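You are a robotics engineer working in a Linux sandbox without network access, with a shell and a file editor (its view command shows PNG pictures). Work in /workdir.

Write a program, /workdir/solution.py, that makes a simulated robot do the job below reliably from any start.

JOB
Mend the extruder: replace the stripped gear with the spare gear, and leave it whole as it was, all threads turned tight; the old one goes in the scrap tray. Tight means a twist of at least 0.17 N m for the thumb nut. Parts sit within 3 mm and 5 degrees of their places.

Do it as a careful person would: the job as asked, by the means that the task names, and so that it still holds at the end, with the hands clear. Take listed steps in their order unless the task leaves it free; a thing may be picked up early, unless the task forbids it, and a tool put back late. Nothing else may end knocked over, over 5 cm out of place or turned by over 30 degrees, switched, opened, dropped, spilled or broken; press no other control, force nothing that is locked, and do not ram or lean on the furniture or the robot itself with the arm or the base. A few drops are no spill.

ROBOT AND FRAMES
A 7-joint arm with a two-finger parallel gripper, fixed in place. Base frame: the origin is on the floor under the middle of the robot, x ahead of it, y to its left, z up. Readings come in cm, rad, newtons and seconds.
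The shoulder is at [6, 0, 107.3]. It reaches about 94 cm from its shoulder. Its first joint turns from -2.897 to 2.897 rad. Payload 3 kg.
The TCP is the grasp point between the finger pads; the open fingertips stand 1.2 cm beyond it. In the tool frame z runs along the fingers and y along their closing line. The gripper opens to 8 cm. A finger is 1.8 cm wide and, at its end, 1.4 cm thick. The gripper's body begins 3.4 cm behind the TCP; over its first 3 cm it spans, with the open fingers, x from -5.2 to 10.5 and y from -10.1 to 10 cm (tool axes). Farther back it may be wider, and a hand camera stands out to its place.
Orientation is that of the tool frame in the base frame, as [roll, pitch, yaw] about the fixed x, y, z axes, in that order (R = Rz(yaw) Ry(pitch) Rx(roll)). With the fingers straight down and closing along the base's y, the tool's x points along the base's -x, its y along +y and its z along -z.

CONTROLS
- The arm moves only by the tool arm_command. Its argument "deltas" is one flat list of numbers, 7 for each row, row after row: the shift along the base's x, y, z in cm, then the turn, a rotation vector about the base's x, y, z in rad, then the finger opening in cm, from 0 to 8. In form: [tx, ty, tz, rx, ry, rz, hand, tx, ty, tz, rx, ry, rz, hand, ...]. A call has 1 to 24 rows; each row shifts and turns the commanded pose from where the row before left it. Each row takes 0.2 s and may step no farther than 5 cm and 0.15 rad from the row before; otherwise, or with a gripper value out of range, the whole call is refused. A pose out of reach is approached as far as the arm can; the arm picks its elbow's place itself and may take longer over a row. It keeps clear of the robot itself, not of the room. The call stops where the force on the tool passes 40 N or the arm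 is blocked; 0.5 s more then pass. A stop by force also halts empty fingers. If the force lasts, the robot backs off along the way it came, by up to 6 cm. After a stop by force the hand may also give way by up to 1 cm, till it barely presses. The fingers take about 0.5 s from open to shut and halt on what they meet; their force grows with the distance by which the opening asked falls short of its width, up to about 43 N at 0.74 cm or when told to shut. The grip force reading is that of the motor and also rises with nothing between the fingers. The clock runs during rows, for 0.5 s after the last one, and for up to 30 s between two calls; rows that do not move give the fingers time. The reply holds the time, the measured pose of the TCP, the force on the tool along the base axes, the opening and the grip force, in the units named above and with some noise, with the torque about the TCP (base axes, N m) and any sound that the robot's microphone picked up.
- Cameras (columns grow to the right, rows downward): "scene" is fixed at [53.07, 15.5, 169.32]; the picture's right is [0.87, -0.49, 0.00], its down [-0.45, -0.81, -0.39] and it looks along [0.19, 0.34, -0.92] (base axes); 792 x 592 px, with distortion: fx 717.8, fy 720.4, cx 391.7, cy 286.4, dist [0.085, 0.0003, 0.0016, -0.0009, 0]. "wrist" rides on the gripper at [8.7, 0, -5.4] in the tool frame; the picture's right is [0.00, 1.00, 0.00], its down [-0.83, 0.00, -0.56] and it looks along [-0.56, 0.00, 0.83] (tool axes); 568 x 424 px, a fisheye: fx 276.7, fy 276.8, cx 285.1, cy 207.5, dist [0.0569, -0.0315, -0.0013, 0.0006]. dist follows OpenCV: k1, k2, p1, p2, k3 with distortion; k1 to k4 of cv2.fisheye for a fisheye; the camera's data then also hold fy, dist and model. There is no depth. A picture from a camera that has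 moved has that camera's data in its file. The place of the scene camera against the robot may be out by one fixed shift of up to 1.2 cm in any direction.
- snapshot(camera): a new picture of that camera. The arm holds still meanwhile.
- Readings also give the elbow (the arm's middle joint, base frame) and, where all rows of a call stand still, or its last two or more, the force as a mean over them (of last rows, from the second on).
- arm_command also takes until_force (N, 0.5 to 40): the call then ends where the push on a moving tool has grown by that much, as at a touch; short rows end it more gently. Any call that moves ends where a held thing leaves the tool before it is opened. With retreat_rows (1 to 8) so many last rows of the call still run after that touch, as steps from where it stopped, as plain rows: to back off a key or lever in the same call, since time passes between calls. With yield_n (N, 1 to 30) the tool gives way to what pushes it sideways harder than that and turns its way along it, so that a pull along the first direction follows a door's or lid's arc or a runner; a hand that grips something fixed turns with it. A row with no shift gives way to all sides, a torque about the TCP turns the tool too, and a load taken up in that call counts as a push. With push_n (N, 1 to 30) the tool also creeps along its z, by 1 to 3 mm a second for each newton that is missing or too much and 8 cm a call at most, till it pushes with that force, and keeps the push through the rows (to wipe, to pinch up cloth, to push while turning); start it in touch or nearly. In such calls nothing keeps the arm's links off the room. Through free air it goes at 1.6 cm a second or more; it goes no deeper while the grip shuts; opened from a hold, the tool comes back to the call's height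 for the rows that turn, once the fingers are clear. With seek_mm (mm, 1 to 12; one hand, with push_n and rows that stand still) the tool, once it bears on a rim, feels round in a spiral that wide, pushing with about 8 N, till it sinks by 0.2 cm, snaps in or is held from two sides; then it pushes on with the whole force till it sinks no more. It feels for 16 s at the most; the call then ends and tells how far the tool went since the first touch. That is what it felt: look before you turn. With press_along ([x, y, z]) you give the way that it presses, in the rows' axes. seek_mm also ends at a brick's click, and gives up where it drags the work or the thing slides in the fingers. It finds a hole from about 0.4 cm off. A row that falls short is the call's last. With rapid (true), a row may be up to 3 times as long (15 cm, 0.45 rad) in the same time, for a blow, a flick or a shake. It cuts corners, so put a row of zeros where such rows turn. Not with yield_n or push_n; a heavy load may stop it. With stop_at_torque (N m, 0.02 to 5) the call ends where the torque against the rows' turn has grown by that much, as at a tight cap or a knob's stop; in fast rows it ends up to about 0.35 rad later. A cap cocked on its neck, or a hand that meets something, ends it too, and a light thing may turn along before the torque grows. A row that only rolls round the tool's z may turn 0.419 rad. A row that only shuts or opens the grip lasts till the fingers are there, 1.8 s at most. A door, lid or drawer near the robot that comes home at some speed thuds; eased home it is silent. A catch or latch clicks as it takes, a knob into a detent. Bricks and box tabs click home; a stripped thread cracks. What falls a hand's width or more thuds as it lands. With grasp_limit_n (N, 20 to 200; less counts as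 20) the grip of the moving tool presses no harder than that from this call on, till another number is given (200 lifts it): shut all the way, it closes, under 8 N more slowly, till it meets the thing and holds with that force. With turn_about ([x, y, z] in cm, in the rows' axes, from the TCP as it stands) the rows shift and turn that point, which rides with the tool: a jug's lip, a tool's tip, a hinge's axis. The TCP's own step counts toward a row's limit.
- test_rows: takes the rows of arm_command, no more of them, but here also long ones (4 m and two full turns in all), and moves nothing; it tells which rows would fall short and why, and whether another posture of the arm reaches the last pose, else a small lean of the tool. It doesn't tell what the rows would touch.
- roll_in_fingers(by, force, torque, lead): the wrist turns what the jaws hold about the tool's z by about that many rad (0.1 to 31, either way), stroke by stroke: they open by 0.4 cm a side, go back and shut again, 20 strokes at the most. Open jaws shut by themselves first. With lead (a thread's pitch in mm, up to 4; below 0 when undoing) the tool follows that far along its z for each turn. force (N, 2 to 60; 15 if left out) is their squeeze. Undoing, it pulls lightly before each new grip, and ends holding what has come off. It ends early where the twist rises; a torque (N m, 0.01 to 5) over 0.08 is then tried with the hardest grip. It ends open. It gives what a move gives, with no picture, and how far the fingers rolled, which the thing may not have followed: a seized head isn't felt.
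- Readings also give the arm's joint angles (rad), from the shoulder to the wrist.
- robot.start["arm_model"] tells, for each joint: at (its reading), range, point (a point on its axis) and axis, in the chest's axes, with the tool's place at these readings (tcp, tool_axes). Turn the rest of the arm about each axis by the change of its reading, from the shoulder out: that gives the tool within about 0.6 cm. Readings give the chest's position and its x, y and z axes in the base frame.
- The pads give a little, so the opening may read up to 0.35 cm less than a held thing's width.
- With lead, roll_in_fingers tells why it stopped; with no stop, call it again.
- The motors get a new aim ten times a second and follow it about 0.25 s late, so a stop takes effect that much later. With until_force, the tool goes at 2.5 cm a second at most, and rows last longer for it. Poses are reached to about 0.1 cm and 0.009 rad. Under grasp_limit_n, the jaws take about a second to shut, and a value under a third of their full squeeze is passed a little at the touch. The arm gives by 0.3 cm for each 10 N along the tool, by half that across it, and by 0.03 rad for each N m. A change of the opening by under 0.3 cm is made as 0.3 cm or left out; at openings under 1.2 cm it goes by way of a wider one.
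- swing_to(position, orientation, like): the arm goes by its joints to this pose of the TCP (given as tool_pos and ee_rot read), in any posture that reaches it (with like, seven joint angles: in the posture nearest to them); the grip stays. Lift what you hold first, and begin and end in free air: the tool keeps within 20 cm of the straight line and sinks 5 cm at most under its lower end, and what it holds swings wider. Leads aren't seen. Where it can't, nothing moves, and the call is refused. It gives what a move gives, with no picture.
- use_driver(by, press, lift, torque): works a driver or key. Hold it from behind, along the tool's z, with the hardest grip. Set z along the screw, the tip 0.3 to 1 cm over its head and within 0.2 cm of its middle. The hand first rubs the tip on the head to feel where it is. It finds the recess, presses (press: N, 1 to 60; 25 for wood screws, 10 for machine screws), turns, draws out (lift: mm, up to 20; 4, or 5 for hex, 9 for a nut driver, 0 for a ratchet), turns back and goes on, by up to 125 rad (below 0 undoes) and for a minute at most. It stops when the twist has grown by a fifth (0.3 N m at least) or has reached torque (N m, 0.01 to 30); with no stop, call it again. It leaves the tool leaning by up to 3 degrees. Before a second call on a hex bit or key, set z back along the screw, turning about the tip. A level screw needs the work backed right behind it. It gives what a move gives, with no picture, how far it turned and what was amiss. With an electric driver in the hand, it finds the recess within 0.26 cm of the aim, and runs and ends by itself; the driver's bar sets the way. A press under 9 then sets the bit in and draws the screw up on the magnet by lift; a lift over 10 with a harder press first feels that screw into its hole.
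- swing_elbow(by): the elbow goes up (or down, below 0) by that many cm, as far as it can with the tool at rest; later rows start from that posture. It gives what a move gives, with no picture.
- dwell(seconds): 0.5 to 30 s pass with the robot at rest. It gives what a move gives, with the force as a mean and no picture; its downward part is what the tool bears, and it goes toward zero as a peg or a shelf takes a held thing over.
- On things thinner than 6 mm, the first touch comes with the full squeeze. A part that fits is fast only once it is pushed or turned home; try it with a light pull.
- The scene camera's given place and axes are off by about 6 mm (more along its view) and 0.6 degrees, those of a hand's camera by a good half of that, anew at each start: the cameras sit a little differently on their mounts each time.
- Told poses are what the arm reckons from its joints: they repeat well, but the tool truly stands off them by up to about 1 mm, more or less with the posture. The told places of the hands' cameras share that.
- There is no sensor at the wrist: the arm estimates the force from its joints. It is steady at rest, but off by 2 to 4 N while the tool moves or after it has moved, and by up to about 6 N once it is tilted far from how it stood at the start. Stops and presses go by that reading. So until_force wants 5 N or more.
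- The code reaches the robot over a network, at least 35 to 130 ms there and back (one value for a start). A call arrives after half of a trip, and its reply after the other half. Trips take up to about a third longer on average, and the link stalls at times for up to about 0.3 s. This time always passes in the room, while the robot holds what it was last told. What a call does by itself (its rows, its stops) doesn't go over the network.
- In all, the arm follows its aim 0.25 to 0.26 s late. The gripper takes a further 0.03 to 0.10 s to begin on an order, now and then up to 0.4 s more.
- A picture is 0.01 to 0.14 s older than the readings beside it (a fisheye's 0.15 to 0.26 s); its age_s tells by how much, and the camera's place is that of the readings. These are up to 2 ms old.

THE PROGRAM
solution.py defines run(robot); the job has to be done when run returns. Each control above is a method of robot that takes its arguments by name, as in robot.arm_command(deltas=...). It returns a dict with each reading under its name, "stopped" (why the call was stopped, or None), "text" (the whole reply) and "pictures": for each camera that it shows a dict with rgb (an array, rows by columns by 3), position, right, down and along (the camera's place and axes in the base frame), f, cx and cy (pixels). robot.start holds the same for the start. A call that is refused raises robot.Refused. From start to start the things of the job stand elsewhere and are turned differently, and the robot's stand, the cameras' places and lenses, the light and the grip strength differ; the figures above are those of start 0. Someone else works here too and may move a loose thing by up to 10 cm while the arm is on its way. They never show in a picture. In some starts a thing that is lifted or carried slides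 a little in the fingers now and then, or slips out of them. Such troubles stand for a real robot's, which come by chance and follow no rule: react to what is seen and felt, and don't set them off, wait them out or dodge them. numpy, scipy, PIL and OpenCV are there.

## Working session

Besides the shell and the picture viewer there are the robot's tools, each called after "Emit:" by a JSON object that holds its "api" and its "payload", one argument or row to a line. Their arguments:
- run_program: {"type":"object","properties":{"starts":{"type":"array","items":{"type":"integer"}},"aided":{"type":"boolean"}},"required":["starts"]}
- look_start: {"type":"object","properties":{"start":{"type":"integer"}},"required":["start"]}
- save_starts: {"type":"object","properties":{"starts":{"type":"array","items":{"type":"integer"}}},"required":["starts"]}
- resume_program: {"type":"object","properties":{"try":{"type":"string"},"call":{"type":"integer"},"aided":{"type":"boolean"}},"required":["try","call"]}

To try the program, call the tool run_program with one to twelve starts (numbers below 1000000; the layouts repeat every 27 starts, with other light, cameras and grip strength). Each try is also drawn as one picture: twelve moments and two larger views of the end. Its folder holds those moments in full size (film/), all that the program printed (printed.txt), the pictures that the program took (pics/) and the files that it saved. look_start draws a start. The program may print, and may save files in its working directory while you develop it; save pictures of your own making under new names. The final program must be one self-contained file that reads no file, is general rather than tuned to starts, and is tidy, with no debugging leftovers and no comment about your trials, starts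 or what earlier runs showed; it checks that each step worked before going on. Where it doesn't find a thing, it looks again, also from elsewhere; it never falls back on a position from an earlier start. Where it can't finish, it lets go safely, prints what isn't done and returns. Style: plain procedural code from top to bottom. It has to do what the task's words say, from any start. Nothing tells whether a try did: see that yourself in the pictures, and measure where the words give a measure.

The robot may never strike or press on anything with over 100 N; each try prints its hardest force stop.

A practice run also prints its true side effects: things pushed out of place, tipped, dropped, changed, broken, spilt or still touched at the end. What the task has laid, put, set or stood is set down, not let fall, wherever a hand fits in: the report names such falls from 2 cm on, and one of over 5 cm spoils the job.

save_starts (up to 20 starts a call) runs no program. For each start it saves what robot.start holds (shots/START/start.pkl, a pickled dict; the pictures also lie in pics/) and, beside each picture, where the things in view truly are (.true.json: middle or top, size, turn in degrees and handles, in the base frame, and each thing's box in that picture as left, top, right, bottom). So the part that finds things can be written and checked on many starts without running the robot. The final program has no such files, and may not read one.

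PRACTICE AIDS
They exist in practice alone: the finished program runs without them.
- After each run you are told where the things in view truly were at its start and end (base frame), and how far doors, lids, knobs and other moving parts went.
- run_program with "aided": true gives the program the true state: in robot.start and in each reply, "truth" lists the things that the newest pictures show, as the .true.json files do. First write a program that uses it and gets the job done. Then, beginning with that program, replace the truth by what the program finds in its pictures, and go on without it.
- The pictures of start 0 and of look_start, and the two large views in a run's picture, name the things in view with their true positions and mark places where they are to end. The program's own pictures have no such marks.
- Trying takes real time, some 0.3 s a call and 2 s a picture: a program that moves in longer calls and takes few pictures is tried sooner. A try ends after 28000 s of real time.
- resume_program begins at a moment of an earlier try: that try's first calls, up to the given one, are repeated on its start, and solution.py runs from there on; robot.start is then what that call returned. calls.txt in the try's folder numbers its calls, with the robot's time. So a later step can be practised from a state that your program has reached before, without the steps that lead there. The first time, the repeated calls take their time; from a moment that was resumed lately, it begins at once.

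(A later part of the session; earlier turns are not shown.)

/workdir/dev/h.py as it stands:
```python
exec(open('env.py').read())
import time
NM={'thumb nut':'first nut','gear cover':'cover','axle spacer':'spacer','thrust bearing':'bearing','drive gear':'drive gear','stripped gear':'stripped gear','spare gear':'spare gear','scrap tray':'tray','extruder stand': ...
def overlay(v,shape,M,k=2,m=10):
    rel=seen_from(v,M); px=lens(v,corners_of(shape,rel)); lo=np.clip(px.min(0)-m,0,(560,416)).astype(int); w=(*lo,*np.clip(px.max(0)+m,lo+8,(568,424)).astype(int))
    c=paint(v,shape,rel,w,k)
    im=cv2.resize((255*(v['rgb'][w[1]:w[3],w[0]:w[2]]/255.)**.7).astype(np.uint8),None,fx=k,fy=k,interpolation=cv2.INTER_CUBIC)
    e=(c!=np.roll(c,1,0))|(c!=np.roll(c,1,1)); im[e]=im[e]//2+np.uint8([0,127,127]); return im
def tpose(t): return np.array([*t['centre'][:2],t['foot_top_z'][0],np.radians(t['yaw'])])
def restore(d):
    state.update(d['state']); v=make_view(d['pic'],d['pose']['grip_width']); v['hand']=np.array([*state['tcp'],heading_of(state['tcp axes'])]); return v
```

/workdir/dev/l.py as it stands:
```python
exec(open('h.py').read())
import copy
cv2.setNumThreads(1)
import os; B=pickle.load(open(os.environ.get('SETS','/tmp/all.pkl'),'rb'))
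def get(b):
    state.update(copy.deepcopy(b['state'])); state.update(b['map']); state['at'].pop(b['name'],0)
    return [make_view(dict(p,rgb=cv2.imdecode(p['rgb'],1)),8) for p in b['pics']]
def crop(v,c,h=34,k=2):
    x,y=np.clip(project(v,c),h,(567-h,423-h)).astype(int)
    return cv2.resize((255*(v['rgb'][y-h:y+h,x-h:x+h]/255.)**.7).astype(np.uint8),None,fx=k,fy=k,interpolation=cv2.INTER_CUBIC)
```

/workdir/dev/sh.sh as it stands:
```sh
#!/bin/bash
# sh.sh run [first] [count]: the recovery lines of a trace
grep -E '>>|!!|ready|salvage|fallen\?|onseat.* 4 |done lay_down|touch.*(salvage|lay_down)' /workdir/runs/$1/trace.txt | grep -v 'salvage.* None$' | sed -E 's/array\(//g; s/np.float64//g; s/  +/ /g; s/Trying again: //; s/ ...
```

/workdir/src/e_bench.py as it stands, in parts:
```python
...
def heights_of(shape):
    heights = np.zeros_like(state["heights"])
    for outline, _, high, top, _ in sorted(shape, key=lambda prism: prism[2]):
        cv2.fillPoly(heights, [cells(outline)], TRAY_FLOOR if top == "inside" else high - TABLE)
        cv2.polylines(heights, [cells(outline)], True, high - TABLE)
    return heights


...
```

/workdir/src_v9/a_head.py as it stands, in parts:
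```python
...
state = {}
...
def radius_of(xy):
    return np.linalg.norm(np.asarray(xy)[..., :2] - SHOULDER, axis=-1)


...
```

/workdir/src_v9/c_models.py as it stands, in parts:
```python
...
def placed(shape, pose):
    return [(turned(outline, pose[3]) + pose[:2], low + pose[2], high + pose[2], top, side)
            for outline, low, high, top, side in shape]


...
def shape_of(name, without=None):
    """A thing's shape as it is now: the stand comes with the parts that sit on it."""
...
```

```bash
cd /workdir; dev/sh.sh 032_start233 1 44 | grep -v -E 'onseat|ready\? .*False' | sed -E 's/TRUE.*//' | head -30; grep parking runs/032_start233/trace.txt | cut -c1-120 | head
```

```text
10 1135s fallen? stripped gear [51.4 63. 77.8 0. ] -> [51.4 63. 77.9] tilt 178 share 0.81 
10 1135s salvage stripped gear 0.4 0 ([51.5, 62.5, 79.4]), [1.7 , 0.5 , 5.58, 1. ]))
30 1199s touch retrieve/lay_down/feel_for_table/feel_to goal 78.53 [73.84 28.13 79.37] [-1.3, 0.6, 1.0]
33 1203s done lay_down stripped gear [72.51 27.51 90.97] 
42 1218s fallen? stripped gear [73.3 28.4 77.8 0. ] -> [73.4 28.4 78. ] tilt 134 share 0.74 
42 1218s salvage stripped gear 0.4 0 ([72.9, 28.2, 79.1]), [0.52, 0.5 , 5.58, 1. ]))
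62 1281s touch retrieve/lay_down/feel_for_table/feel_to goal 78.76 [74.44 27.95 79.77] [-0.6, -0.3, 1.2]
65 1285s done lay_down stripped gear [72.62 27.2 90.96] 
75 1306s fallen? stripped gear [77. 29.1 76.8 0. ] -> [76.9 29. 77.6] tilt 175 share 0.80 
75 1306s salvage stripped gear 0.4 0 ([76.3, 28.9, 78.7]), [0.26, 0.5 , 5.58, 1. ]))
96 1367s touch retrieve/lay_down/feel_for_table/feel_to goal 78.34 [73.62 28.26 79.22] [-0.9, -0.5, 1.0]
99 1371s done lay_down stripped gear [72.4 27.72 90.97] 
108 1389s fallen? stripped gear [72.8 27.9 77.8 0. ] -> [72.8 28. 77.9] tilt 136 share 0.67 
108 1389s salvage stripped gear 0.4 0 ([73. , 27.6, 78.9]), [1.96, 0.4 , 5.58, 1. ]))
129 1441s touch retrieve/lay_down/feel_for_table/feel_to goal 78.44 [73.95 27.97 79.46] [-1.2, -1.3, -0.3]
132 1446s done lay_down stripped gear [72.53 27.39 90.97] 
142 1466s fallen? stripped gear [76.4 28. 77.8 0. ] -> [76.4 28. 77.8] tilt 141 share 0.74 
142 1466s salvage stripped gear 0.4 0 ([76.7, 27.6, 78.9]), [2.23, 0.4 , 5.58, 1. ]))
163 1518s touch retrieve/lay_down/feel_for_table/feel_to goal 78.46 [73.98 28.02 79.5 ] [-0.5, -2.2, -0.6]
166 1523s done lay_down stripped gear [72.54 27.49 90.99] 
176 1543s fallen? stripped gear [74.9 27. 77.8 0. ] -> [74.9 26.9 78.2] tilt 91 share 0.65 
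176 1543s salvage stripped gear 0.4 0 ([75. , 26.9, 78.8]), [3.53, 0.15, 5.58, 1. ]))
197 1593s touch retrieve/lay_down/feel_for_table/feel_to goal 77.77 [73.91 27.97 78.46] [-0.1, -0.9, 0.1]
200 1598s done lay_down stripped gear [72.53 27.42 90.96] 
210 1618s fallen? stripped gear [73.4 27.6 76.8 0. ] -> [73.5 27.7 76.7] tilt 4 share 0.68 
214 1629s ready? stripped gear True
214 1629s >> ready
22 1164s parking stripped gear None
22 1164s parking stripped gear None
22 1164s parking stripped gear None
22 1164s parking stripped gear None
22 1164s parking stripped gear None
22 1164s parking stripped gear None
22 1164s parking stripped gear None
22 1164s parking stripped gear (array([73.8, 28. , 78.5]), '0.26 lean -0.15')
54 1248s parking stripped gear None
54 1248s parking stripped gear None
```

```bash
cd /workdir; grep -h -E 'parking .*lean -' runs/027*/trace.txt runs/03[02]*/trace.txt | sed -E "s/.*parking ([a-z ]+) \(.*lean (-[0-9.]+).*/\2/" | sort | uniq -c; grep -h -E 'parking .* None' runs/027*/trace.txt | wc -l;  grep -l -E 'parking .* None' runs/027*/trace.txt | cut -c15-17 | tr '\n' ' '; cd dev; export OMP_NUM_THREADS=1 OPENBLAS_NUM_THREADS=1; cat > t32.py <<'E'
exec(open('l.py').read())
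import matplotlib; matplotlib.use('Agg')
E
cat > t32.py <<'E'
exec(open('l.py').read())
b=B[30]; V=get(b); state['fitted'].pop(b['name'],0)
H=np.max([state['heights']]+[heights_of(placed(shape_of(n),p)) for n,p in state['at'].items()],axis=0)
im=cv2.applyColorMap((np.clip(H/12,0,1)**.5*255).astype(np.uint8),cv2.COLORMAP_VIRIDIS)
G=state['grid']; im[(G@state['edge'][0]<state['edge'][1])]//=3; im[abs(radius_of(G)-78)<.3]=255
cv2.imwrite('/tmp/a.jpg',cv2.resize(im[::-1],None,fx=3,fy=3,interpolation=cv2.INTER_NEAREST))
E
SETS=/tmp/s27.pkl python3 t32.py
```

```text
      4 -0.15
      8 -0.30
      4 -0.45
      6 -0.60
      5 -0.75
      2 -0.90
      2 -1.00
0
```

View /tmp/a.jpg

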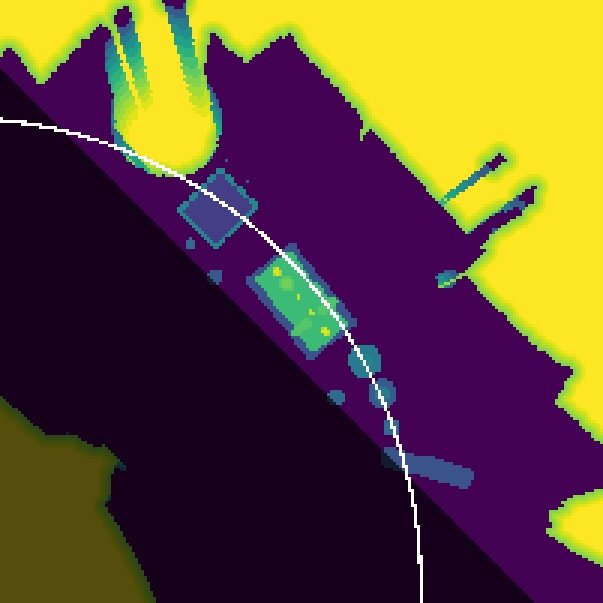

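```bash
cd /workdir; grep -E 'fallen\? (spare|stripped|drive) gear.*tilt 1[2-8][0-9] share 0\.[6-9]' runs/02[67]*/trace.txt runs/01[68]*/trace.txt | grep -v 233 | sed -E 's/runs.//; s/.trace.txt//; s/\[[^]]*\] ->//' | cut -c1-130 | head -20
```

```text
026_start139:303 665s fallen? drive gear  [44.9 61.4 77. ] tilt 177 share 0.91 TRUE [44.9, 61.5, 77.2] foot 76.0 tilt 180
026_start139:313 689s fallen? drive gear  [44.9 61.5 77. ] tilt 179 share 0.91 TRUE [44.9, 61.5, 77.2] foot 76.0 tilt 180
026_start139:365 789s fallen? drive gear  [56.4 35.8 77. ] tilt 180 share 0.92 TRUE [55.2, 39.6, 78.6] foot 74.9 tilt 106
026_start218:372 815s fallen? drive gear  [ 9.7 72.5 77. ] tilt 179 share 0.93 TRUE [26.0, 72.6, 82.8] foot 81.6 tilt 0
026_start218:382 839s fallen? drive gear  [ 9.8 72.5 77. ] tilt 179 share 0.94 TRUE [26.0, 72.6, 82.8] foot 81.6 tilt 0
026_start218:415 915s fallen? drive gear  [32.6 42.9 77. ] tilt 180 share 0.93 TRUE [26.0, 72.6, 82.8] foot 81.6 tilt 0
027_start219:421 837s fallen? drive gear  [37.3 46.2 77. ] tilt 179 share 0.93 TRUE [37.3, 46.2, 77.2] foot 76.0 tilt 180
027_start236:550 1049s fallen? drive gear  [48.7 55.  77.8] tilt 147 share 0.88 TRUE [48.9, 55.1, 78.0] foot 75.1 tilt 147
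```

```bash
cd /workdir; cp -r src src_v10; cat src/*.py dev/wrap.py dev/inject.py > solution.py; python3 -m py_compile solution.py
```

```text
(no output)
```

Emit:
{"api": "run_program", "payload": {
  "starts": [270,271,274,276,277,279,280,282,285,286,289,291],
  "aided": true
}}

```text
start 270: the program ran to its end; ended at 1043 s after 420 calls; force stops 0; side effects: fd cover on the floor; picture: runs/033_start270/film.png
truly, at the start (base frame, cm): extruder stand middle [67.7, 40.4, 81.5], turned -51.0 degrees; motor pinion middle [65.3, 43.3, 82.5], turned -51.0 degrees; spare gear middle [84.4, 35.4, 77.0], turned -51.0 degrees; drive gear middle [69.3, 38.4, 82.8], turned -51.0 degrees; axle spacer middle [67.2, 41.0, 84.3], turned -51.0 degrees; thrust bearing middle [69.3, 38.4, 84.5], turned -51.0 degrees; gear cover middle [67.7, 40.4, 85.5], turned -51.0 degrees; thumb nut middle [63.6, 45.4, 86.6], turned -51.0 degrees; thumb nut middle [71.7, 35.5, 86.6], turned -51.0 degrees; stripped gear middle [67.2, 41.0, 82.6], turned -51.0 degrees; scrap tray top [56.0, 56.7, 76.4], turned -169.0 degrees
truly, at the end (base frame, cm): 
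truly, parts that move: kitchen scale tare button slides from 0 (shut) to 2 (open) mm: -0 at the start, -0 to -0 on the way, -0 at the end; bed up button slides from 0 (shut) to 2 (open) mm: -0 at the start, -0 to -0 on the way, -0 at the end; bed down button slides from 0 (shut) to 2 (open) mm: -0 at the start, -0 to -0 on the way, -0 at the end; motors free button slides from 0 (shut) to 2 (open) mm: -0 at the start, -0 to -0 on the way, -0 at the end; stop button slides from 0 (shut) to 2 (open) mm: -0 at the start, -0 to -0 on the way, -0 at the end; home button slides from 0 (shut) to 2 (open) mm: -0 at the start, -0 to -0 on the way, -0 at the end; heat button slides from 0 (shut) to 2 (open) mm: -0 at the start, -0 to -0 on the way, -0 at the end; fan dial turns from -60 (shut) to 60 (open) degrees: -60 at the start, -60 to -60 on the way, -60 at the end
Giving up: the cover fell and was not found.
Not done: the stripped gear is not in the tray; the spare gear is not fitted; the first nut is not fitted; the second nut is not fitted; the cover is not fitted; the first nut is not tight; the second nut is not tight.
real 1333 cpu 299 sim 1043 calls 421

start 271: the program ran to its end; ended at 1861 s after 893 calls; force stops 0; side effects: none; picture: runs/033_start271/film.png
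truly, at the start (base frame, cm): extruder stand middle [50.6, 49.6, 81.5], turned -23.0 degrees; motor pinion middle [47.1, 51.1, 82.5], turned -23.0 degrees; spare gear middle [62.1, 24.0, 77.0], turned 65.0 degrees; drive gear middle [53.0, 48.6, 82.8], turned -23.0 degrees; gear cover middle [50.6, 49.6, 85.5], turned -23.0 degrees; thumb nut middle [44.8, 52.2, 86.6], turned -23.0 degrees; thumb nut middle [56.5, 47.1, 86.6], turned -23.0 degrees; stripped gear middle [49.9, 49.9, 82.6], turned -23.0 degrees; scrap tray top [32.5, 59.4, 76.4], turned -45.0 degrees; scrap tray middle [32.5, 59.4, 77.2], turned -45.0 degrees; orange filament spool middle [24.0, 73.5, 79.1], turned -30.0 degrees; tangled failed print middle [69.7, 47.0, 76.7], turned -45.0 degrees
truly, at the end (base frame, cm): extruder stand middle [50.7, 49.5, 81.5], turned -22.0 degrees; motor pinion middle [47.2, 50.9, 82.5], turned -22.0 degrees; spare gear middle [49.9, 49.8, 82.6], turned -112.0 degrees; drive gear middle [53.0, 48.5, 82.8], turned 158.0 degrees; gear cover middle [50.7, 49.5, 85.5], turned -22.0 degrees; thumb nut middle [44.7, 51.9, 86.6], turned 33.0 degrees; thumb nut middle [56.6, 47.1, 86.6], turned 54.0 degrees; stripped gear middle [32.6, 59.3, 77.4], turned 117.0 degrees; scrap tray top [32.5, 59.4, 76.4], turned -45.0 degrees; scrap tray middle [32.5, 59.4, 77.2], turned -45.0 degrees; tangled failed print middle [69.7, 47.0, 76.7], turned -45.0 degrees; bed up button middle [76.9, 49.2, 81.2], slid to -0.0 (shut 0.0, open 0.2); bed down button middle [79.2, 47.0, 81.2], slid to -0.0 (shut 0.0, open 0.2); extruder leaflet middle [64.3, 74.4, 89.3], turned -41.0 degrees
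truly, parts that move: kitchen scale tare button slides from 0 (shut) to 2 (open) mm: -0 at the start, -0 to -0 on the way, -0 at the end; fan dial turns from -60 (shut) to 60 (open) degrees: -60 at the start, -60 to -60 on the way, -60 at the end; motors free button slides from 0 (shut) to 2 (open) mm: -0 at the start, -0 to -0 on the way, -0 at the end; bed down button slides from 0 (shut) to 2 (open) mm: -0 at the start, -0 to -0 on the way, -0 at the end; stop button slides from 0 (shut) to 2 (open) mm: -0 at the start, -0 to -0 on the way, -0 at the end; bed up button slides from 0 (shut) to 2 (open) mm: -0 at the start, -0 to -0 on the way, -0 at the end; file dial turns from -30 (shut) to 30 (open) degrees: -30 at the start, -30 to -30 on the way, -30 at the end; home button slides from 0 (shut) to 2 (open) mm: -0 at the start, -0 to -0 on the way, -0 at the end
The extruder is mended.
real 2020 cpu 160 sim 1861 calls 894

start 274: the program ran to its end; ended at 2066 s after 1105 calls; force stops 0; side effects: fd worn was dropped, not set down; picture: runs/033_start274/film.png
truly, at the start (base frame, cm): extruder stand middle [57.1, 58.2, 81.5], turned -42.0 degrees; motor pinion middle [54.2, 60.7, 82.5], turned -42.0 degrees; spare gear middle [63.7, 43.9, 77.0], turned -132.0 degrees; drive gear middle [59.0, 56.5, 82.8], turned -42.0 degrees; gear cover middle [57.1, 58.2, 85.5], turned -42.0 degrees; thumb nut middle [52.3, 62.4, 86.6], turned -42.0 degrees; thumb nut middle [61.8, 53.9, 86.6], turned -42.0 degrees; stripped gear middle [56.5, 58.7, 82.6], turned -42.0 degrees; scrap tray top [39.6, 66.5, 76.4], turned -45.0 degrees; scrap tray middle [39.6, 66.5, 77.2], turned -45.0 degrees
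truly, at the end (base frame, cm): extruder stand middle [57.0, 58.1, 81.5], turned -42.0 degrees; motor pinion middle [54.2, 60.6, 82.5], turned -42.0 degrees; spare gear middle [56.4, 58.6, 82.6], turned 165.0 degrees; drive gear middle [58.9, 56.4, 82.8], turned -42.0 degrees; gear cover middle [57.0, 58.1, 85.5], turned -42.0 degrees; thumb nut middle [52.2, 62.3, 86.6], turned 15.0 degrees; thumb nut middle [61.8, 53.8, 86.6], turned -32.0 degrees; stripped gear middle [45.7, 46.6, 77.0], turned -28.0 degrees; scrap tray top [39.6, 66.5, 76.4], turned -45.0 degrees; scrap tray middle [39.6, 66.5, 77.2], turned -45.0 degrees
truly, parts that move: bed down button slides from 0 (shut) to 2 (open) mm: -0 at the start, -0 to -0 on the way, -0 at the end; bed up button slides from 0 (shut) to 2 (open) mm: -0 at the start, -0 to -0 on the way, -0 at the end; motors free button slides from 0 (shut) to 2 (open) mm: -0 at the start, -0 to -0 on the way, -0 at the end; fan dial turns from -60 (shut) to 60 (open) degrees: -60 at the start, -60 to -60 on the way, -60 at the end; stop button slides from 0 (shut) to 2 (open) mm: -0 at the start, -0 to -0 on the way, -0 at the end; file dial turns from -30 (shut) to 30 (open) degrees: -30 at the start, -30 to -30 on the way, -30 at the end; home button slides from 0 (shut) to 2 (open) mm: -0 at the start, -0 to -0 on the way, -0 at the end; kitchen scale tare button slides from 0 (shut) to 2 (open) mm: -0 at the start, -0 to -0 on the way, -0 at the end
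Going on, although the stripped gear fell and was not found.
Not done: the stripped gear is not in the tray.
real 2106 cpu 173 sim 2066 calls 1106

start 276: the program ran to its end; ended at 1783 s after 899 calls; force stops 0; side effects: none; picture: runs/033_start276/film.png
truly, at the start (base frame, cm): extruder stand middle [51.7, 47.9, 81.5], turned 9.0 degrees; motor pinion middle [47.9, 47.3, 82.5], turned 9.0 degrees; spare gear middle [65.7, 39.6, 77.0], turned -110.0 degrees; drive gear middle [54.2, 48.3, 82.8], turned 9.0 degrees; gear cover middle [51.7, 47.9, 85.5], turned 9.0 degrees; thumb nut middle [45.4, 46.9, 86.6], turned 9.0 degrees; thumb nut middle [58.0, 48.9, 86.6], turned 9.0 degrees; stripped gear middle [50.9, 47.8, 82.6], turned 9.0 degrees; scrap tray top [32.5, 59.4, 76.4], turned -45.0 degrees; scrap tray middle [32.5, 59.4, 77.2], turned -45.0 degrees; orange filament spool middle [24.0, 73.5, 79.1], turned -30.0 degrees
truly, at the end (base frame, cm): extruder stand middle [51.5, 47.9, 81.5], turned 10.0 degrees; motor pinion middle [47.8, 47.2, 82.5], turned 10.0 degrees; spare gear middle [50.8, 47.7, 82.6], turned -80.0 degrees; drive gear middle [54.0, 48.3, 82.8], turned 8.0 degrees; gear cover middle [51.5, 47.9, 85.5], turned 10.0 degrees; thumb nut middle [45.2, 46.8, 86.6], turned 82.0 degrees; thumb nut middle [57.8, 49.0, 86.6], turned 113.0 degrees; stripped gear middle [32.9, 58.8, 77.4], turned 135.0 degrees; scrap tray top [32.5, 59.4, 76.4], turned -45.0 degrees; scrap tray middle [32.5, 59.4, 77.2], turned -45.0 degrees; tangled failed print middle [69.7, 47.0, 76.7], turned -45.0 degrees; bed up button middle [76.9, 49.2, 81.2], slid to -0.0 (shut 0.0, open 0.2); bed down button middle [79.2, 47.0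, 81.2], slid to -0.0 (shut 0.0, open 0.2); motors free button middle [81.4, 44.8, 81.2], slid to -0.0 (shut 0.0, open 0.2); home button middle [80.2, 52.5, 81.2], slid to -0.0 (shut 0.0, open 0.2)
truly, parts that move: kitchen scale tare button slides from 0 (shut) to 2 (open) mm: -0 at the start, -0 to -0 on the way, -0 at the end; fan dial turns from -60 (shut) to 60 (open) degrees: -60 at the start, -60 to -60 on the way, -60 at the end; motors free button slides from 0 (shut) to 2 (open) mm: -0 at the start, -0 to -0 on the way, -0 at the end; bed down button slides from 0 (shut) to 2 (open) mm: -0 at the start, -0 to -0 on the way, -0 at the end; stop button slides from 0 (shut) to 2 (open) mm: -0 at the start, -0 to -0 on the way, -0 at the end; bed up button slides from 0 (shut) to 2 (open) mm: -0 at the start, -0 to -0 on the way, -0 at the end; file dial turns from -30 (shut) to 30 (open) degrees: -30 at the start, -30 to -30 on the way, -30 at the end; home button slides from 0 (shut) to 2 (open) mm: -0 at the start, -0 to -0 on the way, -0 at the end
The extruder is mended.
real 1996 cpu 166 sim 1783 calls 900

start 277: the program ran to its end; ended at 2130 s after 1049 calls; force stops 1, the hardest at 40 N; side effects: none; picture: runs/033_start277/film.png
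truly, at the start (base frame, cm): extruder stand middle [52.6, 41.2, 81.5], turned -28.0 degrees; motor pinion middle [49.2, 43.0, 82.5], turned -28.0 degrees; spare gear middle [68.7, 37.6, 77.0], turned 31.0 degrees; drive gear middle [54.8, 40.0, 82.8], turned -28.0 degrees; axle spacer middle [51.9, 41.5, 84.3], turned -28.0 degrees; thrust bearing middle [54.8, 40.0, 84.5], turned -28.0 degrees; gear cover middle [52.6, 41.2, 85.5], turned -28.0 degrees; thumb nut middle [46.9, 44.2, 86.6], turned -28.0 degrees; thumb nut middle [58.2, 38.2, 86.6], turned -28.0 degrees; stripped gear middle [51.9, 41.5, 82.6], turned -28.0 degrees; scrap tray top [39.6, 52.3, 76.4], turned -45.0 degrees
truly, at the end (base frame, cm): extruder stand middle [52.4, 41.1, 81.5], turned -26.0 degrees; motor pinion middle [49.1, 42.7, 82.5], turned -26.0 degrees; spare gear middle [51.7, 41.4, 82.6], turned -26.0 degrees; drive gear middle [54.7, 39.9, 82.8], turned -15.0 degrees; gear cover middle [52.4, 41.1, 85.5], turned -26.0 degrees; thumb nut middle [46.7, 43.9, 86.6], turned -131.0 degrees; thumb nut middle [58.2, 38.2, 86.6], turned 7.0 degrees; stripped gear middle [39.5, 51.4, 77.4], turned -105.0 degrees; scrap tray top [39.6, 52.3, 76.4], turned -45.0 degrees; scrap tray middle [39.6, 52.3, 77.2], turned -45.0 degrees; tangled failed print middle [76.7, 40.0, 76.7], turned -45.0 degrees; orange filament spool middle [31.1, 66.5, 79.1], turned -30.0 degrees; bed up button middle [84.0, 42.2, 81.2], slid to -0.0 (shut 0.0, open 0.2)
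truly, parts that move: kitchen scale tare button slides from 0 (shut) to 2 (open) mm: -0 at the start, -0 to -0 on the way, -0 at the end; bed up button slides from 0 (shut) to 2 (open) mm: -0 at the start, -0 to -0 on the way, -0 at the end; bed down button slides from 0 (shut) to 2 (open) mm: -0 at the start, -0 to -0 on the way, -0 at the end; motors free button slides from 0 (shut) to 2 (open) mm: -0 at the start, -0 to -0 on the way, -0 at the end; stop button slides from 0 (shut) to 2 (open) mm: -0 at the start, -0 to -0 on the way, -0 at the end; fan dial turns from -60 (shut) to 60 (open) degrees: -60 at the start, -60 to -60 on the way, -60 at the end; file dial turns from -30 (shut) to 30 (open) degrees: -30 at the start, -30 to -30 on the way, -30 at the end; home button slides from 0 (shut) to 2 (open) mm: -0 at the start, -0 to -0 on the way, -0 at the end
The extruder is mended.
real 2210 cpu 170 sim 2130 calls 1050

start 279: the program ran to its end; ended at 1739 s after 929 calls; force stops 0; side effects: none; picture: runs/033_start279/film.png
truly, at the start (base frame, cm): extruder stand middle [49.9, 61.4, 81.5], turned 16.0 degrees; motor pinion middle [46.3, 60.4, 82.5], turned 16.0 degrees; spare gear middle [63.9, 37.7, 77.0], turned 144.0 degrees; drive gear middle [52.4, 62.1, 82.8], turned 16.0 degrees; gear cover middle [49.9, 61.4, 85.5], turned 16.0 degrees; thumb nut middle [43.8, 59.7, 86.6], turned 16.0 degrees; thumb nut middle [56.1, 63.2, 86.6], turned 16.0 degrees; stripped gear middle [49.2, 61.2, 82.6], turned 16.0 degrees; scrap tray top [32.5, 66.5, 76.4], turned -45.0 degrees
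truly, at the end (base frame, cm): extruder stand middle [49.8, 61.2, 81.5], turned 17.0 degrees; motor pinion middle [46.2, 60.1, 82.5], turned 17.0 degrees; spare gear middle [49.1, 61.0, 82.6], turned 107.0 degrees; drive gear middle [52.2, 61.9, 82.8], turned 95.0 degrees; gear cover middle [49.9, 61.2, 85.5], turned 17.0 degrees; thumb nut middle [43.7, 59.3, 86.6], turned 87.0 degrees; thumb nut middle [55.9, 63.0, 86.6], turned -160.0 degrees; stripped gear middle [33.7, 66.4, 77.4], turned 120.0 degrees; scrap tray top [32.5, 66.5, 76.4], turned -45.0 degrees; scrap tray middle [32.5, 66.5, 77.2], turned -45.0 degrees; tangled failed print middle [69.7, 54.1, 76.7], turned -45.0 degrees
truly, parts that move: bed down button slides from 0 (shut) to 2 (open) mm: -0 at the start, -0 to -0 on the way, -0 at the end; bed up button slides from 0 (shut) to 2 (open) mm: -0 at the start, -0 to -0 on the way, -0 at the end; motors free button slides from 0 (shut) to 2 (open) mm: -0 at the start, -0 to -0 on the way, -0 at the end; fan dial turns from -60 (shut) to 60 (open) degrees: -60 at the start, -60 to -60 on the way, -60 at the end; stop button slides from 0 (shut) to 2 (open) mm: -0 at the start, -0 to -0 on the way, -0 at the end; file dial turns from -30 (shut) to 30 (open) degrees: -30 at the start, -30 to -30 on the way, -30 at the end; home button slides from 0 (shut) to 2 (open) mm: -0 at the start, -0 to -0 on the way, -0 at the end; heat button slides from 0 (shut) to 2 (open) mm: -0 at the start, -0 to -0 on the way, -0 at the end
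The extruder is mended.
real 1932 cpu 133 sim 1739 calls 930

start 280: the program ran to its end; ended at 2069 s after 1065 calls; force stops 0; side effects: none; picture: runs/033_start280/film.png
truly, at the start (base frame, cm): extruder stand middle [59.5, 50.8, 81.5], turned -77.0 degrees; motor pinion middle [58.6, 54.5, 82.5], turned -77.0 degrees; spare gear middle [52.4, 29.4, 77.0], turned 162.0 degrees; drive gear middle [60.1, 48.4, 82.8], turned -77.0 degrees; gear cover middle [59.5, 50.8, 85.5], turned -77.0 degrees; thumb nut middle [58.0, 57.1, 86.6], turned -77.0 degrees; thumb nut middle [60.9, 44.6, 86.6], turned -77.0 degrees; stripped gear middle [59.3, 51.6, 82.6], turned -77.0 degrees; scrap tray top [44.3, 47.2, 76.4], turned -128.0 degrees; scrap tray middle [44.3, 47.2, 77.2], turned -128.0 degrees; tangled failed print middle [62.5, 29.0, 76.7], turned -90.0 degrees; bed up button middle [69.2, 25.4, 81.2], slid to -0.0 (shut 0.0, open 0.2); bed down button middle [69.2, 22.3, 81.2], slid to -0.0 (shut 0.0, open 0.2); motors free button middle [69.2, 19.1, 81.2], slid to -0.0 (shut 0.0, open 0.2); stop button middle [69.2, 16.0, 81.2], slid to -0.0 (shut 0.0, open 0.2); fan dial middle [68.6, 12.4, 81.8], turned to -60.0 degrees (shut -60.0, open 60.0)
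truly, at the end (base frame, cm): extruder stand middle [59.3, 50.8, 81.5], turned -76.0 degrees; motor pinion middle [58.4, 54.5, 82.5], turned -79.0 degrees; spare gear middle [59.2, 51.6, 82.6], turned -112.0 degrees; drive gear middle [59.9, 48.3, 82.8], turned -75.0 degrees; gear cover middle [59.4, 50.8, 85.5], turned -76.0 degrees; thumb nut middle [57.8, 57.0, 86.6], turned -12.0 degrees; thumb nut middle [60.8, 44.6, 86.6], turned -2.0 degrees; stripped gear middle [44.4, 47.4, 77.4], turned -113.0 degrees; scrap tray top [44.3, 47.2, 76.4], turned -128.0 degrees; scrap tray middle [44.3, 47.2, 77.2], turned -128.0 degrees; tangled failed print middle [62.5, 29.0, 76.7], turned -90.0 degrees; bed up button middle [69.2, 25.4, 81.2], slid to -0.0 (shut 0.0, open 0.2); bed down button middle [69.2, 22.3, 81.2], slid to -0.0 (shut 0.0, open 0.2); motors free button middle [69.2, 19.1, 81.2], slid to -0.0 (shut 0.0, open 0.2); home button middle [73.8, 25.4, 81.2], slid to -0.0 (shut 0.0, open 0.2); heat button middle [73.8, 22.3, 81.2], slid to -0.0 (shut 0.0, open 0.2)
truly, parts that move: bed up button slides from 0 (shut) to 2 (open) mm: -0 at the start, -0 to -0 on the way, -0 at the end; bed down button slides from 0 (shut) to 2 (open) mm: -0 at the start, -0 to -0 on the way, -0 at the end; motors free button slides from 0 (shut) to 2 (open) mm: -0 at the start, -0 to -0 on the way, -0 at the end; stop button slides from 0 (shut) to 2 (open) mm: -0 at the start, -0 to -0 on the way, -0 at the end; fan dial turns from -60 (shut) to 60 (open) degrees: -60 at the start, -60 to -60 on the way, -60 at the end; home button slides from 0 (shut) to 2 (open) mm: -0 at the start, -0 to -0 on the way, -0 at the end; heat button slides from 0 (shut) to 2 (open) mm: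 -0 at the start, -0 to -0 on the way, -0 at the end; kitchen scale tare button slides from 0 (shut) to 2 (open) mm: -0 at the start, -0 to -0 on the way, -0 at the end
The extruder is mended.
real 2205 cpu 137 sim 2069 calls 1066

start 282: the program ran to its end; ended at 1948 s after 1020 calls; force stops 0; side effects: none; picture: runs/033_start282/film.png
truly, at the start (base frame, cm): extruder stand middle [64.9, 47.8, 81.5], turned -43.0 degrees; motor pinion middle [62.1, 50.4, 82.5], turned -43.0 degrees; spare gear middle [55.0, 40.0, 77.0], turned -168.0 degrees; drive gear middle [66.7, 46.1, 82.8], turned -43.0 degrees; axle spacer middle [64.3, 48.4, 84.3], turned -43.0 degrees; thrust bearing middle [66.7, 46.1, 84.5], turned -43.0 degrees; gear cover middle [64.9, 47.8, 85.5], turned -43.0 degrees; thumb nut middle [60.2, 52.2, 86.6], turned -43.0 degrees; thumb nut middle [69.6, 43.4, 86.6], turned -43.0 degrees; stripped gear middle [64.3, 48.4, 82.6], turned -43.0 degrees; scrap tray top [43.1, 55.9, 76.4], turned -45.0 degrees; scrap tray middle [43.1, 55.9, 77.2], turned -45.0 degrees
truly, at the end (base frame, cm): extruder stand middle [64.7, 47.7, 81.5], turned -43.0 degrees; motor pinion middle [61.9, 50.3, 82.5], turned -40.0 degrees; spare gear middle [64.1, 48.2, 82.6], turned -71.0 degrees; drive gear middle [66.6, 46.0, 82.8], turned -43.0 degrees; axle spacer middle [64.1, 48.2, 84.3], turned -43.0 degrees; thrust bearing middle [66.6, 45.9, 84.5], turned -92.0 degrees; gear cover middle [64.7, 47.7, 85.5], turned -43.0 degrees; thumb nut middle [60.0, 52.0, 86.6], turned 24.0 degrees; thumb nut middle [69.4, 43.3, 86.6], turned 88.0 degrees; stripped gear middle [43.1, 55.8, 77.4], turned -45.0 degrees; scrap tray top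 [43.1, 55.9, 76.4], turned -45.0 degrees; scrap tray middle [43.1, 55.9, 77.2], turned -45.0 degrees; tangled failed print middle [80.2, 43.5, 76.7], turned -45.0 degrees
truly, parts that move: kitchen scale tare button slides from 0 (shut) to 2 (open) mm: -0 at the start, -0 to -0 on the way, -0 at the end; bed down button slides from 0 (shut) to 2 (open) mm: -0 at the start, -0 to -0 on the way, -0 at the end; motors free button slides from 0 (shut) to 2 (open) mm: -0 at the start, -0 to -0 on the way, -0 at the end; fan dial turns from -60 (shut) to 60 (open) degrees: -60 at the start, -60 to -60 on the way, -60 at the end; bed up button slides from 0 (shut) to 2 (open) mm: -0 at the start, -0 to -0 on the way, -0 at the end; stop button slides from 0 (shut) to 2 (open) mm: -0 at the start, -0 to -0 on the way, -0 at the end; home button slides from 0 (shut) to 2 (open) mm: -0 at the start, -0 to -0 on the way, -0 at the end; heat button slides from 0 (shut) to 2 (open) mm: -0 at the start, -0 to -0 on the way, -0 at the end
The extruder is mended.
real 2065 cpu 134 sim 1948 calls 1021

start 285: the program ran to its end; ended at 2183 s after 1090 calls; force stops 0; side effects: none; picture: runs/033_start285/film.png
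truly, at the start (base frame, cm): extruder stand middle [41.1, 64.8, 81.5], turned -46.0 degrees; motor pinion middle [38.5, 67.5, 82.5], turned -46.0 degrees; spare gear middle [52.6, 34.3, 77.0], turned 121.0 degrees; drive gear middle [42.9, 63.0, 82.8], turned -46.0 degrees; axle spacer middle [40.6, 65.4, 84.3], turned -46.0 degrees; thrust bearing middle [42.9, 63.0, 84.5], turned -46.0 degrees; gear cover middle [41.1, 64.8, 85.5], turned -46.0 degrees; thumb nut middle [36.6, 69.4, 86.6], turned -46.0 degrees; thumb nut middle [45.6, 60.3, 86.6], turned -46.0 degrees; stripped gear middle [40.6, 65.4, 82.6], turned -46.0 degrees; scrap tray top [32.9, 46.6, 76.4], turned 44.0 degrees; scrap tray middle [32.9, 46.6, 77.2], turned 44.0 degrees; tangled failed print middle [59.0, 50.6, 76.7], turned -45.0 degrees; bed up button middle [66.3, 52.8, 81.2], slid to -0.0 (shut 0.0, open 0.2); bed down button middle [68.6, 50.5, 81.2], slid to -0.0 (shut 0.0, open 0.2); motors free button middle [70.8, 48.3, 81.2], slid to -0.0 (shut 0.0, open 0.2)
truly, at the end (base frame, cm): extruder stand middle [40.9, 64.5, 81.5], turned -46.0 degrees; motor pinion middle [38.2, 67.2, 82.5], turned -62.0 degrees; spare gear middle [40.3, 65.1, 82.6], turned -169.0 degrees; drive gear middle [42.6, 62.7, 82.8], turned -23.0 degrees; gear cover middle [40.9, 64.5, 85.5], turned -46.0 degrees; thumb nut middle [36.4, 69.1, 86.6], turned -36.0 degrees; thumb nut middle [45.3, 59.9, 86.6], turned -100.0 degrees; stripped gear middle [32.6, 46.1, 77.4], turned -100.0 degrees; scrap tray top [32.6, 46.1, 76.4], turned 46.0 degrees; scrap tray middle [32.6, 46.1, 77.2], turned 46.0 degrees; tangled failed print middle [59.0, 50.6, 76.7], turned -45.0 degrees; bed up button middle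 [66.3, 52.8, 81.2], slid to -0.0 (shut 0.0, open 0.2); orange filament spool middle [13.4, 77.1, 79.1], turned -30.0 degrees; bed down button middle [68.6, 50.5, 81.2], slid to -0.0 (shut 0.0, open 0.2); extruder leaflet middle [55.7, 79.4, 89.3], turned -54.0 degrees; home button middle [69.6, 56.0, 81.2], slid to -0.0 (shut 0.0, open 0.2)
truly, parts that move: bed up button slides from 0 (shut) to 2 (open) mm: -0 at the start, -0 to -0 on the way, -0 at the end; bed down button slides from 0 (shut) to 2 (open) mm: -0 at the start, -0 to -0 on the way, -0 at the end; motors free button slides from 0 (shut) to 2 (open) mm: -0 at the start, -0 to -0 on the way, -0 at the end; kitchen scale tare button slides from 0 (shut) to 2 (open) mm: -0 at the start, -0 to -0 on the way, -0 at the end; stop button slides from 0 (shut) to 2 (open) mm: -0 at the start, -0 to -0 on the way, -0 at the end; home button slides from 0 (shut) to 2 (open) mm: -0 at the start, -0 to -0 on the way, -0 at the end; fan dial turns from -60 (shut) to 60 (open) degrees: -60 at the start, -60 to -60 on the way, -60 at the end; heat button slides from 0 (shut) to 2 (open) mm: -0 at the start, -0 to -0 on the way, -0 at the end
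The extruder is mended.
real 2338 cpu 180 sim 2183 calls 1091

start 286: the program ran to its end; ended at 2298 s after 1182 calls; force stops 0; side effects: none; picture: runs/033_start286/film.png
truly, at the start (base frame, cm): extruder stand middle [60.0, 38.4, 81.5], turned -34.0 degrees; motor pinion middle [56.9, 40.5, 82.5], turned -34.0 degrees; spare gear middle [44.5, 26.7, 77.0], turned -10.0 degrees; drive gear middle [62.2, 36.9, 82.8], turned -34.0 degrees; axle spacer middle [59.4, 38.8, 84.3], turned -34.0 degrees; thrust bearing middle [62.2, 36.9, 84.5], turned -34.0 degrees; gear cover middle [60.0, 38.4, 85.5], turned -34.0 degrees; thumb nut middle [54.7, 41.9, 86.6], turned -34.0 degrees; thumb nut middle [65.4, 34.8, 86.6], turned -34.0 degrees; stripped gear middle [59.4, 38.8, 82.6], turned -34.0 degrees; scrap tray top [66.2, 16.4, 76.4], turned 36.0 degrees; scrap tray middle [66.2, 16.4, 77.2], turned 36.0 degrees
truly, at the end (base frame, cm): extruder stand middle [59.9, 38.1, 81.5], turned -33.0 degrees; motor pinion middle [56.7, 40.2, 82.5], turned -23.0 degrees; spare gear middle [59.2, 38.5, 82.6], turned 144.0 degrees; drive gear middle [62.0, 36.7, 82.8], turned -78.0 degrees; gear cover middle [59.9, 38.1, 85.5], turned -33.0 degrees; thumb nut middle [54.5, 41.6, 86.6], turned 32.0 degrees; thumb nut middle [65.2, 34.6, 86.6], turned 71.0 degrees; stripped gear middle [66.3, 16.4, 77.4], turned -144.0 degrees; scrap tray top [66.2, 16.4, 76.4], turned 36.0 degrees; orange filament spool middle [34.6, 48.8, 79.1], turned -30.0 degrees; scrap tray middle [66.2, 16.4, 77.2], turned 36.0 degrees; extruder leaflet middle [75.8, 50.4, 89.3], turned -48.0 degrees; kitchen scale tare button middle [48.0, 60.0, 77.9], slid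 to -0.0 (shut 0.0, open 0.2); tangled failed print middle [80.3, 22.3, 76.7], turned -45.0 degrees; bed up button middle [87.5, 24.5, 81.2], slid to -0.0 (shut 0.0, open 0.2)
truly, parts that move: kitchen scale tare button slides from 0 (shut) to 2 (open) mm: -0 at the start, -0 to -0 on the way, -0 at the end; bed up button slides from 0 (shut) to 2 (open) mm: -0 at the start, -0 to -0 on the way, -0 at the end; bed down button slides from 0 (shut) to 2 (open) mm: -0 at the start, -0 to -0 on the way, -0 at the end; motors free button slides from 0 (shut) to 2 (open) mm: -0 at the start, -0 to -0 on the way, -0 at the end; home button slides from 0 (shut) to 2 (open) mm: -0 at the start, -0 to -0 on the way, -0 at the end; stop button slides from 0 (shut) to 2 (open) mm: -0 at the start, -0 to -0 on the way, -0 at the end; heat button slides from 0 (shut) to 2 (open) mm: -0 at the start, -0 to -0 on the way, -0 at the end; fan dial turns from -60 (shut) to 60 (open) degrees: -60 at the start, -60 to -60 on the way, -60 at the end
The extruder is mended.
real 2262 cpu 211 sim 2298 calls 1183

start 289: the program ran to its end; ended at 1842 s after 989 calls; force stops 0; side effects: none; picture: runs/033_start289/film.png
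truly, at the start (base frame, cm): extruder stand middle [55.0, 53.4, 81.5], turned -46.0 degrees; motor pinion middle [52.4, 56.1, 82.5], turned -46.0 degrees; spare gear middle [66.8, 31.4, 77.0], turned 72.0 degrees; drive gear middle [56.8, 51.6, 82.8], turned -46.0 degrees; axle spacer middle [54.5, 54.0, 84.3], turned -46.0 degrees; thrust bearing middle [56.8, 51.6, 84.5], turned -46.0 degrees; gear cover middle [55.0, 53.4, 85.5], turned -46.0 degrees; thumb nut middle [50.6, 58.0, 86.6], turned -46.0 degrees; thumb nut middle [59.4, 48.8, 86.6], turned -46.0 degrees; stripped gear middle [54.5, 54.0, 82.6], turned -46.0 degrees; scrap tray top [32.5, 59.4, 76.4], turned -45.0 degrees; scrap tray middle [32.5, 59.4, 77.2], turned -45.0 degrees; tangled failed print middle [69.7, 47.0, 76.7], turned -45.0 degrees
truly, at the end (base frame, cm): extruder stand middle [55.0, 53.4, 81.5], turned -45.0 degrees; motor pinion middle [52.4, 56.1, 82.5], turned -45.0 degrees; spare gear middle [54.5, 54.0, 82.6], turned 17.0 degrees; drive gear middle [56.8, 51.6, 82.8], turned -45.0 degrees; gear cover middle [55.1, 53.4, 85.5], turned -46.0 degrees; thumb nut middle [50.5, 57.9, 86.6], turned 9.0 degrees; thumb nut middle [59.5, 48.8, 86.6], turned 47.0 degrees; stripped gear middle [32.5, 59.5, 77.4], turned -45.0 degrees; scrap tray top [32.5, 59.4, 76.4], turned -45.0 degrees; scrap tray middle [32.5, 59.4, 77.2], turned -45.0 degrees; tangled failed print middle [69.7, 47.0, 76.7], turned -45.0 degrees; bed up button middle [76.9, 49.2, 81.2], slid to -0.0 (shut 0.0, open 0.2); bed down button middle [79.2, 47.0, 81.2], slid to -0.0 (shut 0.0, open 0.2); extruder leaflet middle [63.7, 74.3, 89.3], turned -43.0 degrees; motors free button middle [81.4, 44.8, 81.2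], slid to -0.0 (shut 0.0, open 0.2)
truly, parts that move: kitchen scale tare button slides from 0 (shut) to 2 (open) mm: -0 at the start, -0 to -0 on the way, -0 at the end; bed down button slides from 0 (shut) to 2 (open) mm: -0 at the start, -0 to -0 on the way, -0 at the end; motors free button slides from 0 (shut) to 2 (open) mm: -0 at the start, -0 to -0 on the way, -0 at the end; bed up button slides from 0 (shut) to 2 (open) mm: -0 at the start, -0 to -0 on the way, -0 at the end; fan dial turns from -60 (shut) to 60 (open) degrees: -60 at the start, -60 to -60 on the way, -60 at the end; stop button slides from 0 (shut) to 2 (open) mm: -0 at the start, -0 to -0 on the way, -0 at the end; file dial turns from -30 (shut) to 30 (open) degrees: -30 at the start, -30 to -30 on the way, -30 at the end; home button slides from 0 (shut) to 2 (open) mm: -0 at the start, -0 to -0 on the way, -0 at the end
The extruder is mended.
real 1969 cpu 131 sim 1842 calls 990

start 291: the program ran to its end; ended at 1864 s after 992 calls; force stops 0; side effects: none; picture: runs/033_start291/film.png
truly, at the start (base frame, cm): extruder stand middle [59.7, 51.1, 81.5], turned 11.0 degrees; motor pinion middle [56.0, 50.4, 82.5], turned 11.0 degrees; spare gear middle [63.3, 35.5, 77.0], turned 126.0 degrees; drive gear middle [62.2, 51.6, 82.8], turned 11.0 degrees; gear cover middle [59.7, 51.1, 85.5], turned 11.0 degrees; thumb nut middle [53.4, 49.9, 86.6], turned 11.0 degrees; thumb nut middle [66.0, 52.3, 86.6], turned 11.0 degrees; stripped gear middle [59.0, 50.9, 82.6], turned 11.0 degrees; scrap tray top [39.6, 59.4, 76.4], turned -45.0 degrees; orange filament spool middle [31.1, 73.5, 79.1], turned -30.0 degrees; scrap tray middle [39.6, 59.4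, 77.2], turned -45.0 degrees
truly, at the end (base frame, cm): extruder stand middle [59.6, 50.9, 81.5], turned 13.0 degrees; motor pinion middle [55.9, 50.0, 82.5], turned 14.0 degrees; spare gear middle [58.8, 50.7, 82.6], turned -167.0 degrees; drive gear middle [62.0, 51.5, 82.8], turned 24.0 degrees; gear cover middle [59.6, 50.9, 85.5], turned 13.0 degrees; thumb nut middle [53.3, 49.5, 86.6], turned 77.0 degrees; thumb nut middle [65.8, 52.3, 86.6], turned -2.0 degrees; stripped gear middle [39.6, 59.4, 77.4], turned -49.0 degrees; scrap tray top [39.6, 59.4, 76.4], turned -45.0 degrees; scrap tray middle [39.6, 59.4, 77.2], turned -45.0 degrees; tangled failed print middle [76.7, 47.0, 76.7], turned -45.0 degrees
truly, parts that move: kitchen scale tare button slides from 0 (shut) to 2 (open) mm: -0 at the start, -0 to -0 on the way, -0 at the end; bed down button slides from 0 (shut) to 2 (open) mm: -0 at the start, -0 to -0 on the way, -0 at the end; motors free button slides from 0 (shut) to 2 (open) mm: -0 at the start, -0 to -0 on the way, -0 at the end; bed up button slides from 0 (shut) to 2 (open) mm: -0 at the start, -0 to -0 on the way, -0 at the end; fan dial turns from -60 (shut) to 60 (open) degrees: -60 at the start, -60 to -60 on the way, -60 at the end; stop button slides from 0 (shut) to 2 (open) mm: -0 at the start, -0 to -0 on the way, -0 at the end; file dial turns from -30 (shut) to 30 (open) degrees: -30 at the start, -30 to -30 on the way, -30 at the end; home button slides from 0 (shut) to 2 (open) mm: -0 at the start, -0 to -0 on the way, -0 at the end
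The extruder is mended.
real 1972 cpu 138 sim 1864 calls 993
```

```bash
cd /workdir; for r in runs/033_*; do echo -n "${r: -3}: inj $(grep -c INJECT $r/trace.txt) real $(grep -c 'left the tool' $r/trace.txt) rake $(grep -c 'rake (' $r/trace.txt); "; done; echo; echo == 270; dev/sh.sh 033_start270 1 300 | grep -v onseat | grep -B1 -A4 'INJECT cover' | head -14;  echo == 274; dev/sh.sh 033_start274 1 300 | grep -v onseat | grep -A9 'INJECT stripped' | head -24; echo == 277; grep -n -B4 -A3 -E '!!.*force' runs/033_start277/trace.txt | sed -E 's/  +/ /g; s/array//g' | cut -c1-200
```

```text
270: inj 2 real 0 rake 2; 271: inj 6 real 0 rake 1; 274: inj 9 real 0 rake 1; 276: inj 4 real 0 rake 0; 277: inj 6 real 3 rake 0; 279: inj 10 real 0 rake 0; 280: inj 4 real 1 rake 0; 282: inj 11 real 0 rake 1; 285: inj 9 real 0 rake 1; 286: inj 9 real 1 rake 2; 289: inj 8 real 2 rake 0; 291: inj 10 real 0 rake 0; 
== 270
146 327s ready? first nut True
210 470s >> INJECT cover [ 7.5 -0.5] z 91.0
210 470s >> slip.
223 492s fallen? cover [66.6 29.4 76.8 2.9] -> [66.5 29.5 76.5] tilt 2 share 0.82 TRUE [66.4, 29.6, 76.4] tilt 0
233 524s fallen? cover [66.5 29.5 76.8 3. ] -> [66.5 29.5 76.4] tilt 0 share 0.89 TRUE [66.4, 29.6, 76.4] tilt 0
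233 524s ready? cover False
== 274
249 522s >> INJECT stripped gear [-0.9 -4.4] z 91.0
249 522s >> slip.
261 542s fallen? stripped gear [45.8 47. 76.8 0. ] -> [45.8 46.7 76.6] tilt 4 share 0.49 TRUE [45.7, 46.6, 77.0] tilt 0
261 542s fallen? stripped gear [39.4 64.6 85. 0. ] -> [39.2 65. 85.2] tilt 28 share 0.22 TRUE [45.7, 46.6, 77.0] tilt 0
261 542s fallen? stripped gear [39. 70.2 80.5 0. ] -> [38.5 71.4 79.7] tilt 46 share 0.32 TRUE [45.7, 46.6, 77.0] tilt 0
261 542s fallen? stripped gear [47.8 69.4 86.5 0. ] -> [47.9 69.9 87. ] tilt 160 share 0.20 TRUE [45.7, 46.6, 77.0] tilt 0
280 584s fallen? stripped gear [45.9 46.8 76.8 0. ] -> [45.6 46.6 76.6] tilt 3 share 0.46 TRUE [45.7, 46.6, 77.0] tilt 0
280 584s fallen? stripped gear [34.7 58.8 86.5 0. ] -> [34.6 58.9 86.7] tilt 28 share 0.28 TRUE [45.7, 46.6, 77.0] tilt 0
280 584s fallen? stripped gear [33.9 62.4 83.5 0. ] -> [33.7 61.6 84.5] tilt 150 share 0.27 TRUE [45.7, 46.6, 77.0] tilt 0
338 684s fallen? stripped gear [29.9 85.2 79. 0. ] -> [29.8 84.9 79.5] tilt 8 share 0.48 TRUE [45.7, 46.6, 77.0] tilt 0
== 277
146-687 1398s sight spacer OK z 91 share 0.76 [65.78 23.61 76. -0. ] err [-0.01 0.02] yaw -0.0 tilt 0.0
147-692 1405s sight spacer OK z 83 share 0.73 [65.83 23.66 76. -0. ] err [0.05 0.05] yaw -0.0 tilt 0.0
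148-699 1417s done pick_up spacer [65.84 23.61 77.43] 
149-706 1430s sight stand OK z 91 share 0.73 [52.53 41.14 76. 5.82] err [-0.01 -0.04] yaw 0.3 tilt 0.0
150:712 1438s !! put_on:spacer/thread_on/feel_to/feel_way stopped in row 13: the force on the tool passed its limit at 40 N (the readings are from after the stop); the commanded pose is now the measur
151-712 1441s touch put_on:spacer/thread_on/feel_to goal 84.30 [51.76 41.52 85.02] [0.5, 0.2, 1.2]
152-712 1441s done thread_on spacer 0.0 [51.76 41.52 85.02] 
153-715 1444s onseat spacer 1 0.07 share 0.60 TRUE [51.8, 41.5, 84.3] foot 83.6 tilt 0
```

```bash
cd /workdir; cat runs/033_*/trace.txt | grep '>> ' | grep -v -E 'INJECT|: slip\.' | sed -E 's/^[0-9]+ [0-9]+s >> //' | cut -c1-110 | sort | uniq -c | sort -rn; cat runs/033_*/trace.txt | grep '!!' | grep -v "None {'heard': 'thud'}" | sed -E 's/^[0-9]+ [0-9]+s !! //; s/row [0-9]+/row/' | cut -c1-150 | sort | uniq -c | sort -rn | head
```

```text
     10 The extruder is mended.
      4 Trying again: the fingers met something on their way to the bearing.
      3 Trying again: the fingers met something on their way to the drive gear.
      2 Trying again: the spare gear does not stand where the hand can take it.
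      2 Trying again: the second nut slipped from the fingers.
      2 Trying again: the first nut slipped from the fingers.
      2 Trying again: the first nut has to be gripped anew.
      2 Trying again: the fingers did not get hold of the bearing.
      1 Trying again: the spare gear has to be gripped anew.
      1 Trying again: the spacer slipped from the fingers.
      1 Trying again: the spacer does not stand where the hand can take it.
      1 Trying again: the fingers did not get hold of the spare gear.
      1 Trying again: the fingers did not get hold of the drive gear.
      1 Trying again: the fingers did not get hold of the cover.
      1 Trying again: the drive gear slipped from the fingers.
      1 Trying again: the cover slipped from the fingers.
      1 Trying again: something lies where the second nut was to be set down.
      1 Not done: the stripped gear is not in the tray; the spare gear is not fitted; the first nut is not fitted; the
      1 Not done: the stripped gear is not in the tray.
      1 Going on, although the stripped gear fell and was not found.
      1 Giving up: the cover fell and was not found.
      2 put_on:first nut/over_seat/travel/rise/move stopped in row: the held thing left the tool; the commanded pose is now the measured one {}
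      1 retrieve/salvage/rake/feel_way None {'heard': 'thud, thud'}
      1 retrieve/lay_down/travel/move stopped in row: the held thing left the tool; the commanded pose is now the measured one {'heard': 'thud'}
      1 put_on:spacer/thread_on/feel_to/feel_way stopped in row: the force on the tool passed its limit at 40 N (the readings are from after the stop); the co
      1 put_on:second nut/over_seat/travel/rise/move stopped in row: the held thing left the tool; the commanded pose is now the measured one {}
      1 put_on:drive gear/thread_on/move stopped in row: the held thing left the tool; the commanded pose is now the measured one {}
      1 put_on:cover/over_seat/travel/rise/move stopped in row: the held thing left the tool; the commanded pose is now the measured one {}
      1 park:spacer/travel/move stopped in row: the held thing left the tool; the commanded pose is now the measured one {'heard': 'thud'}
```

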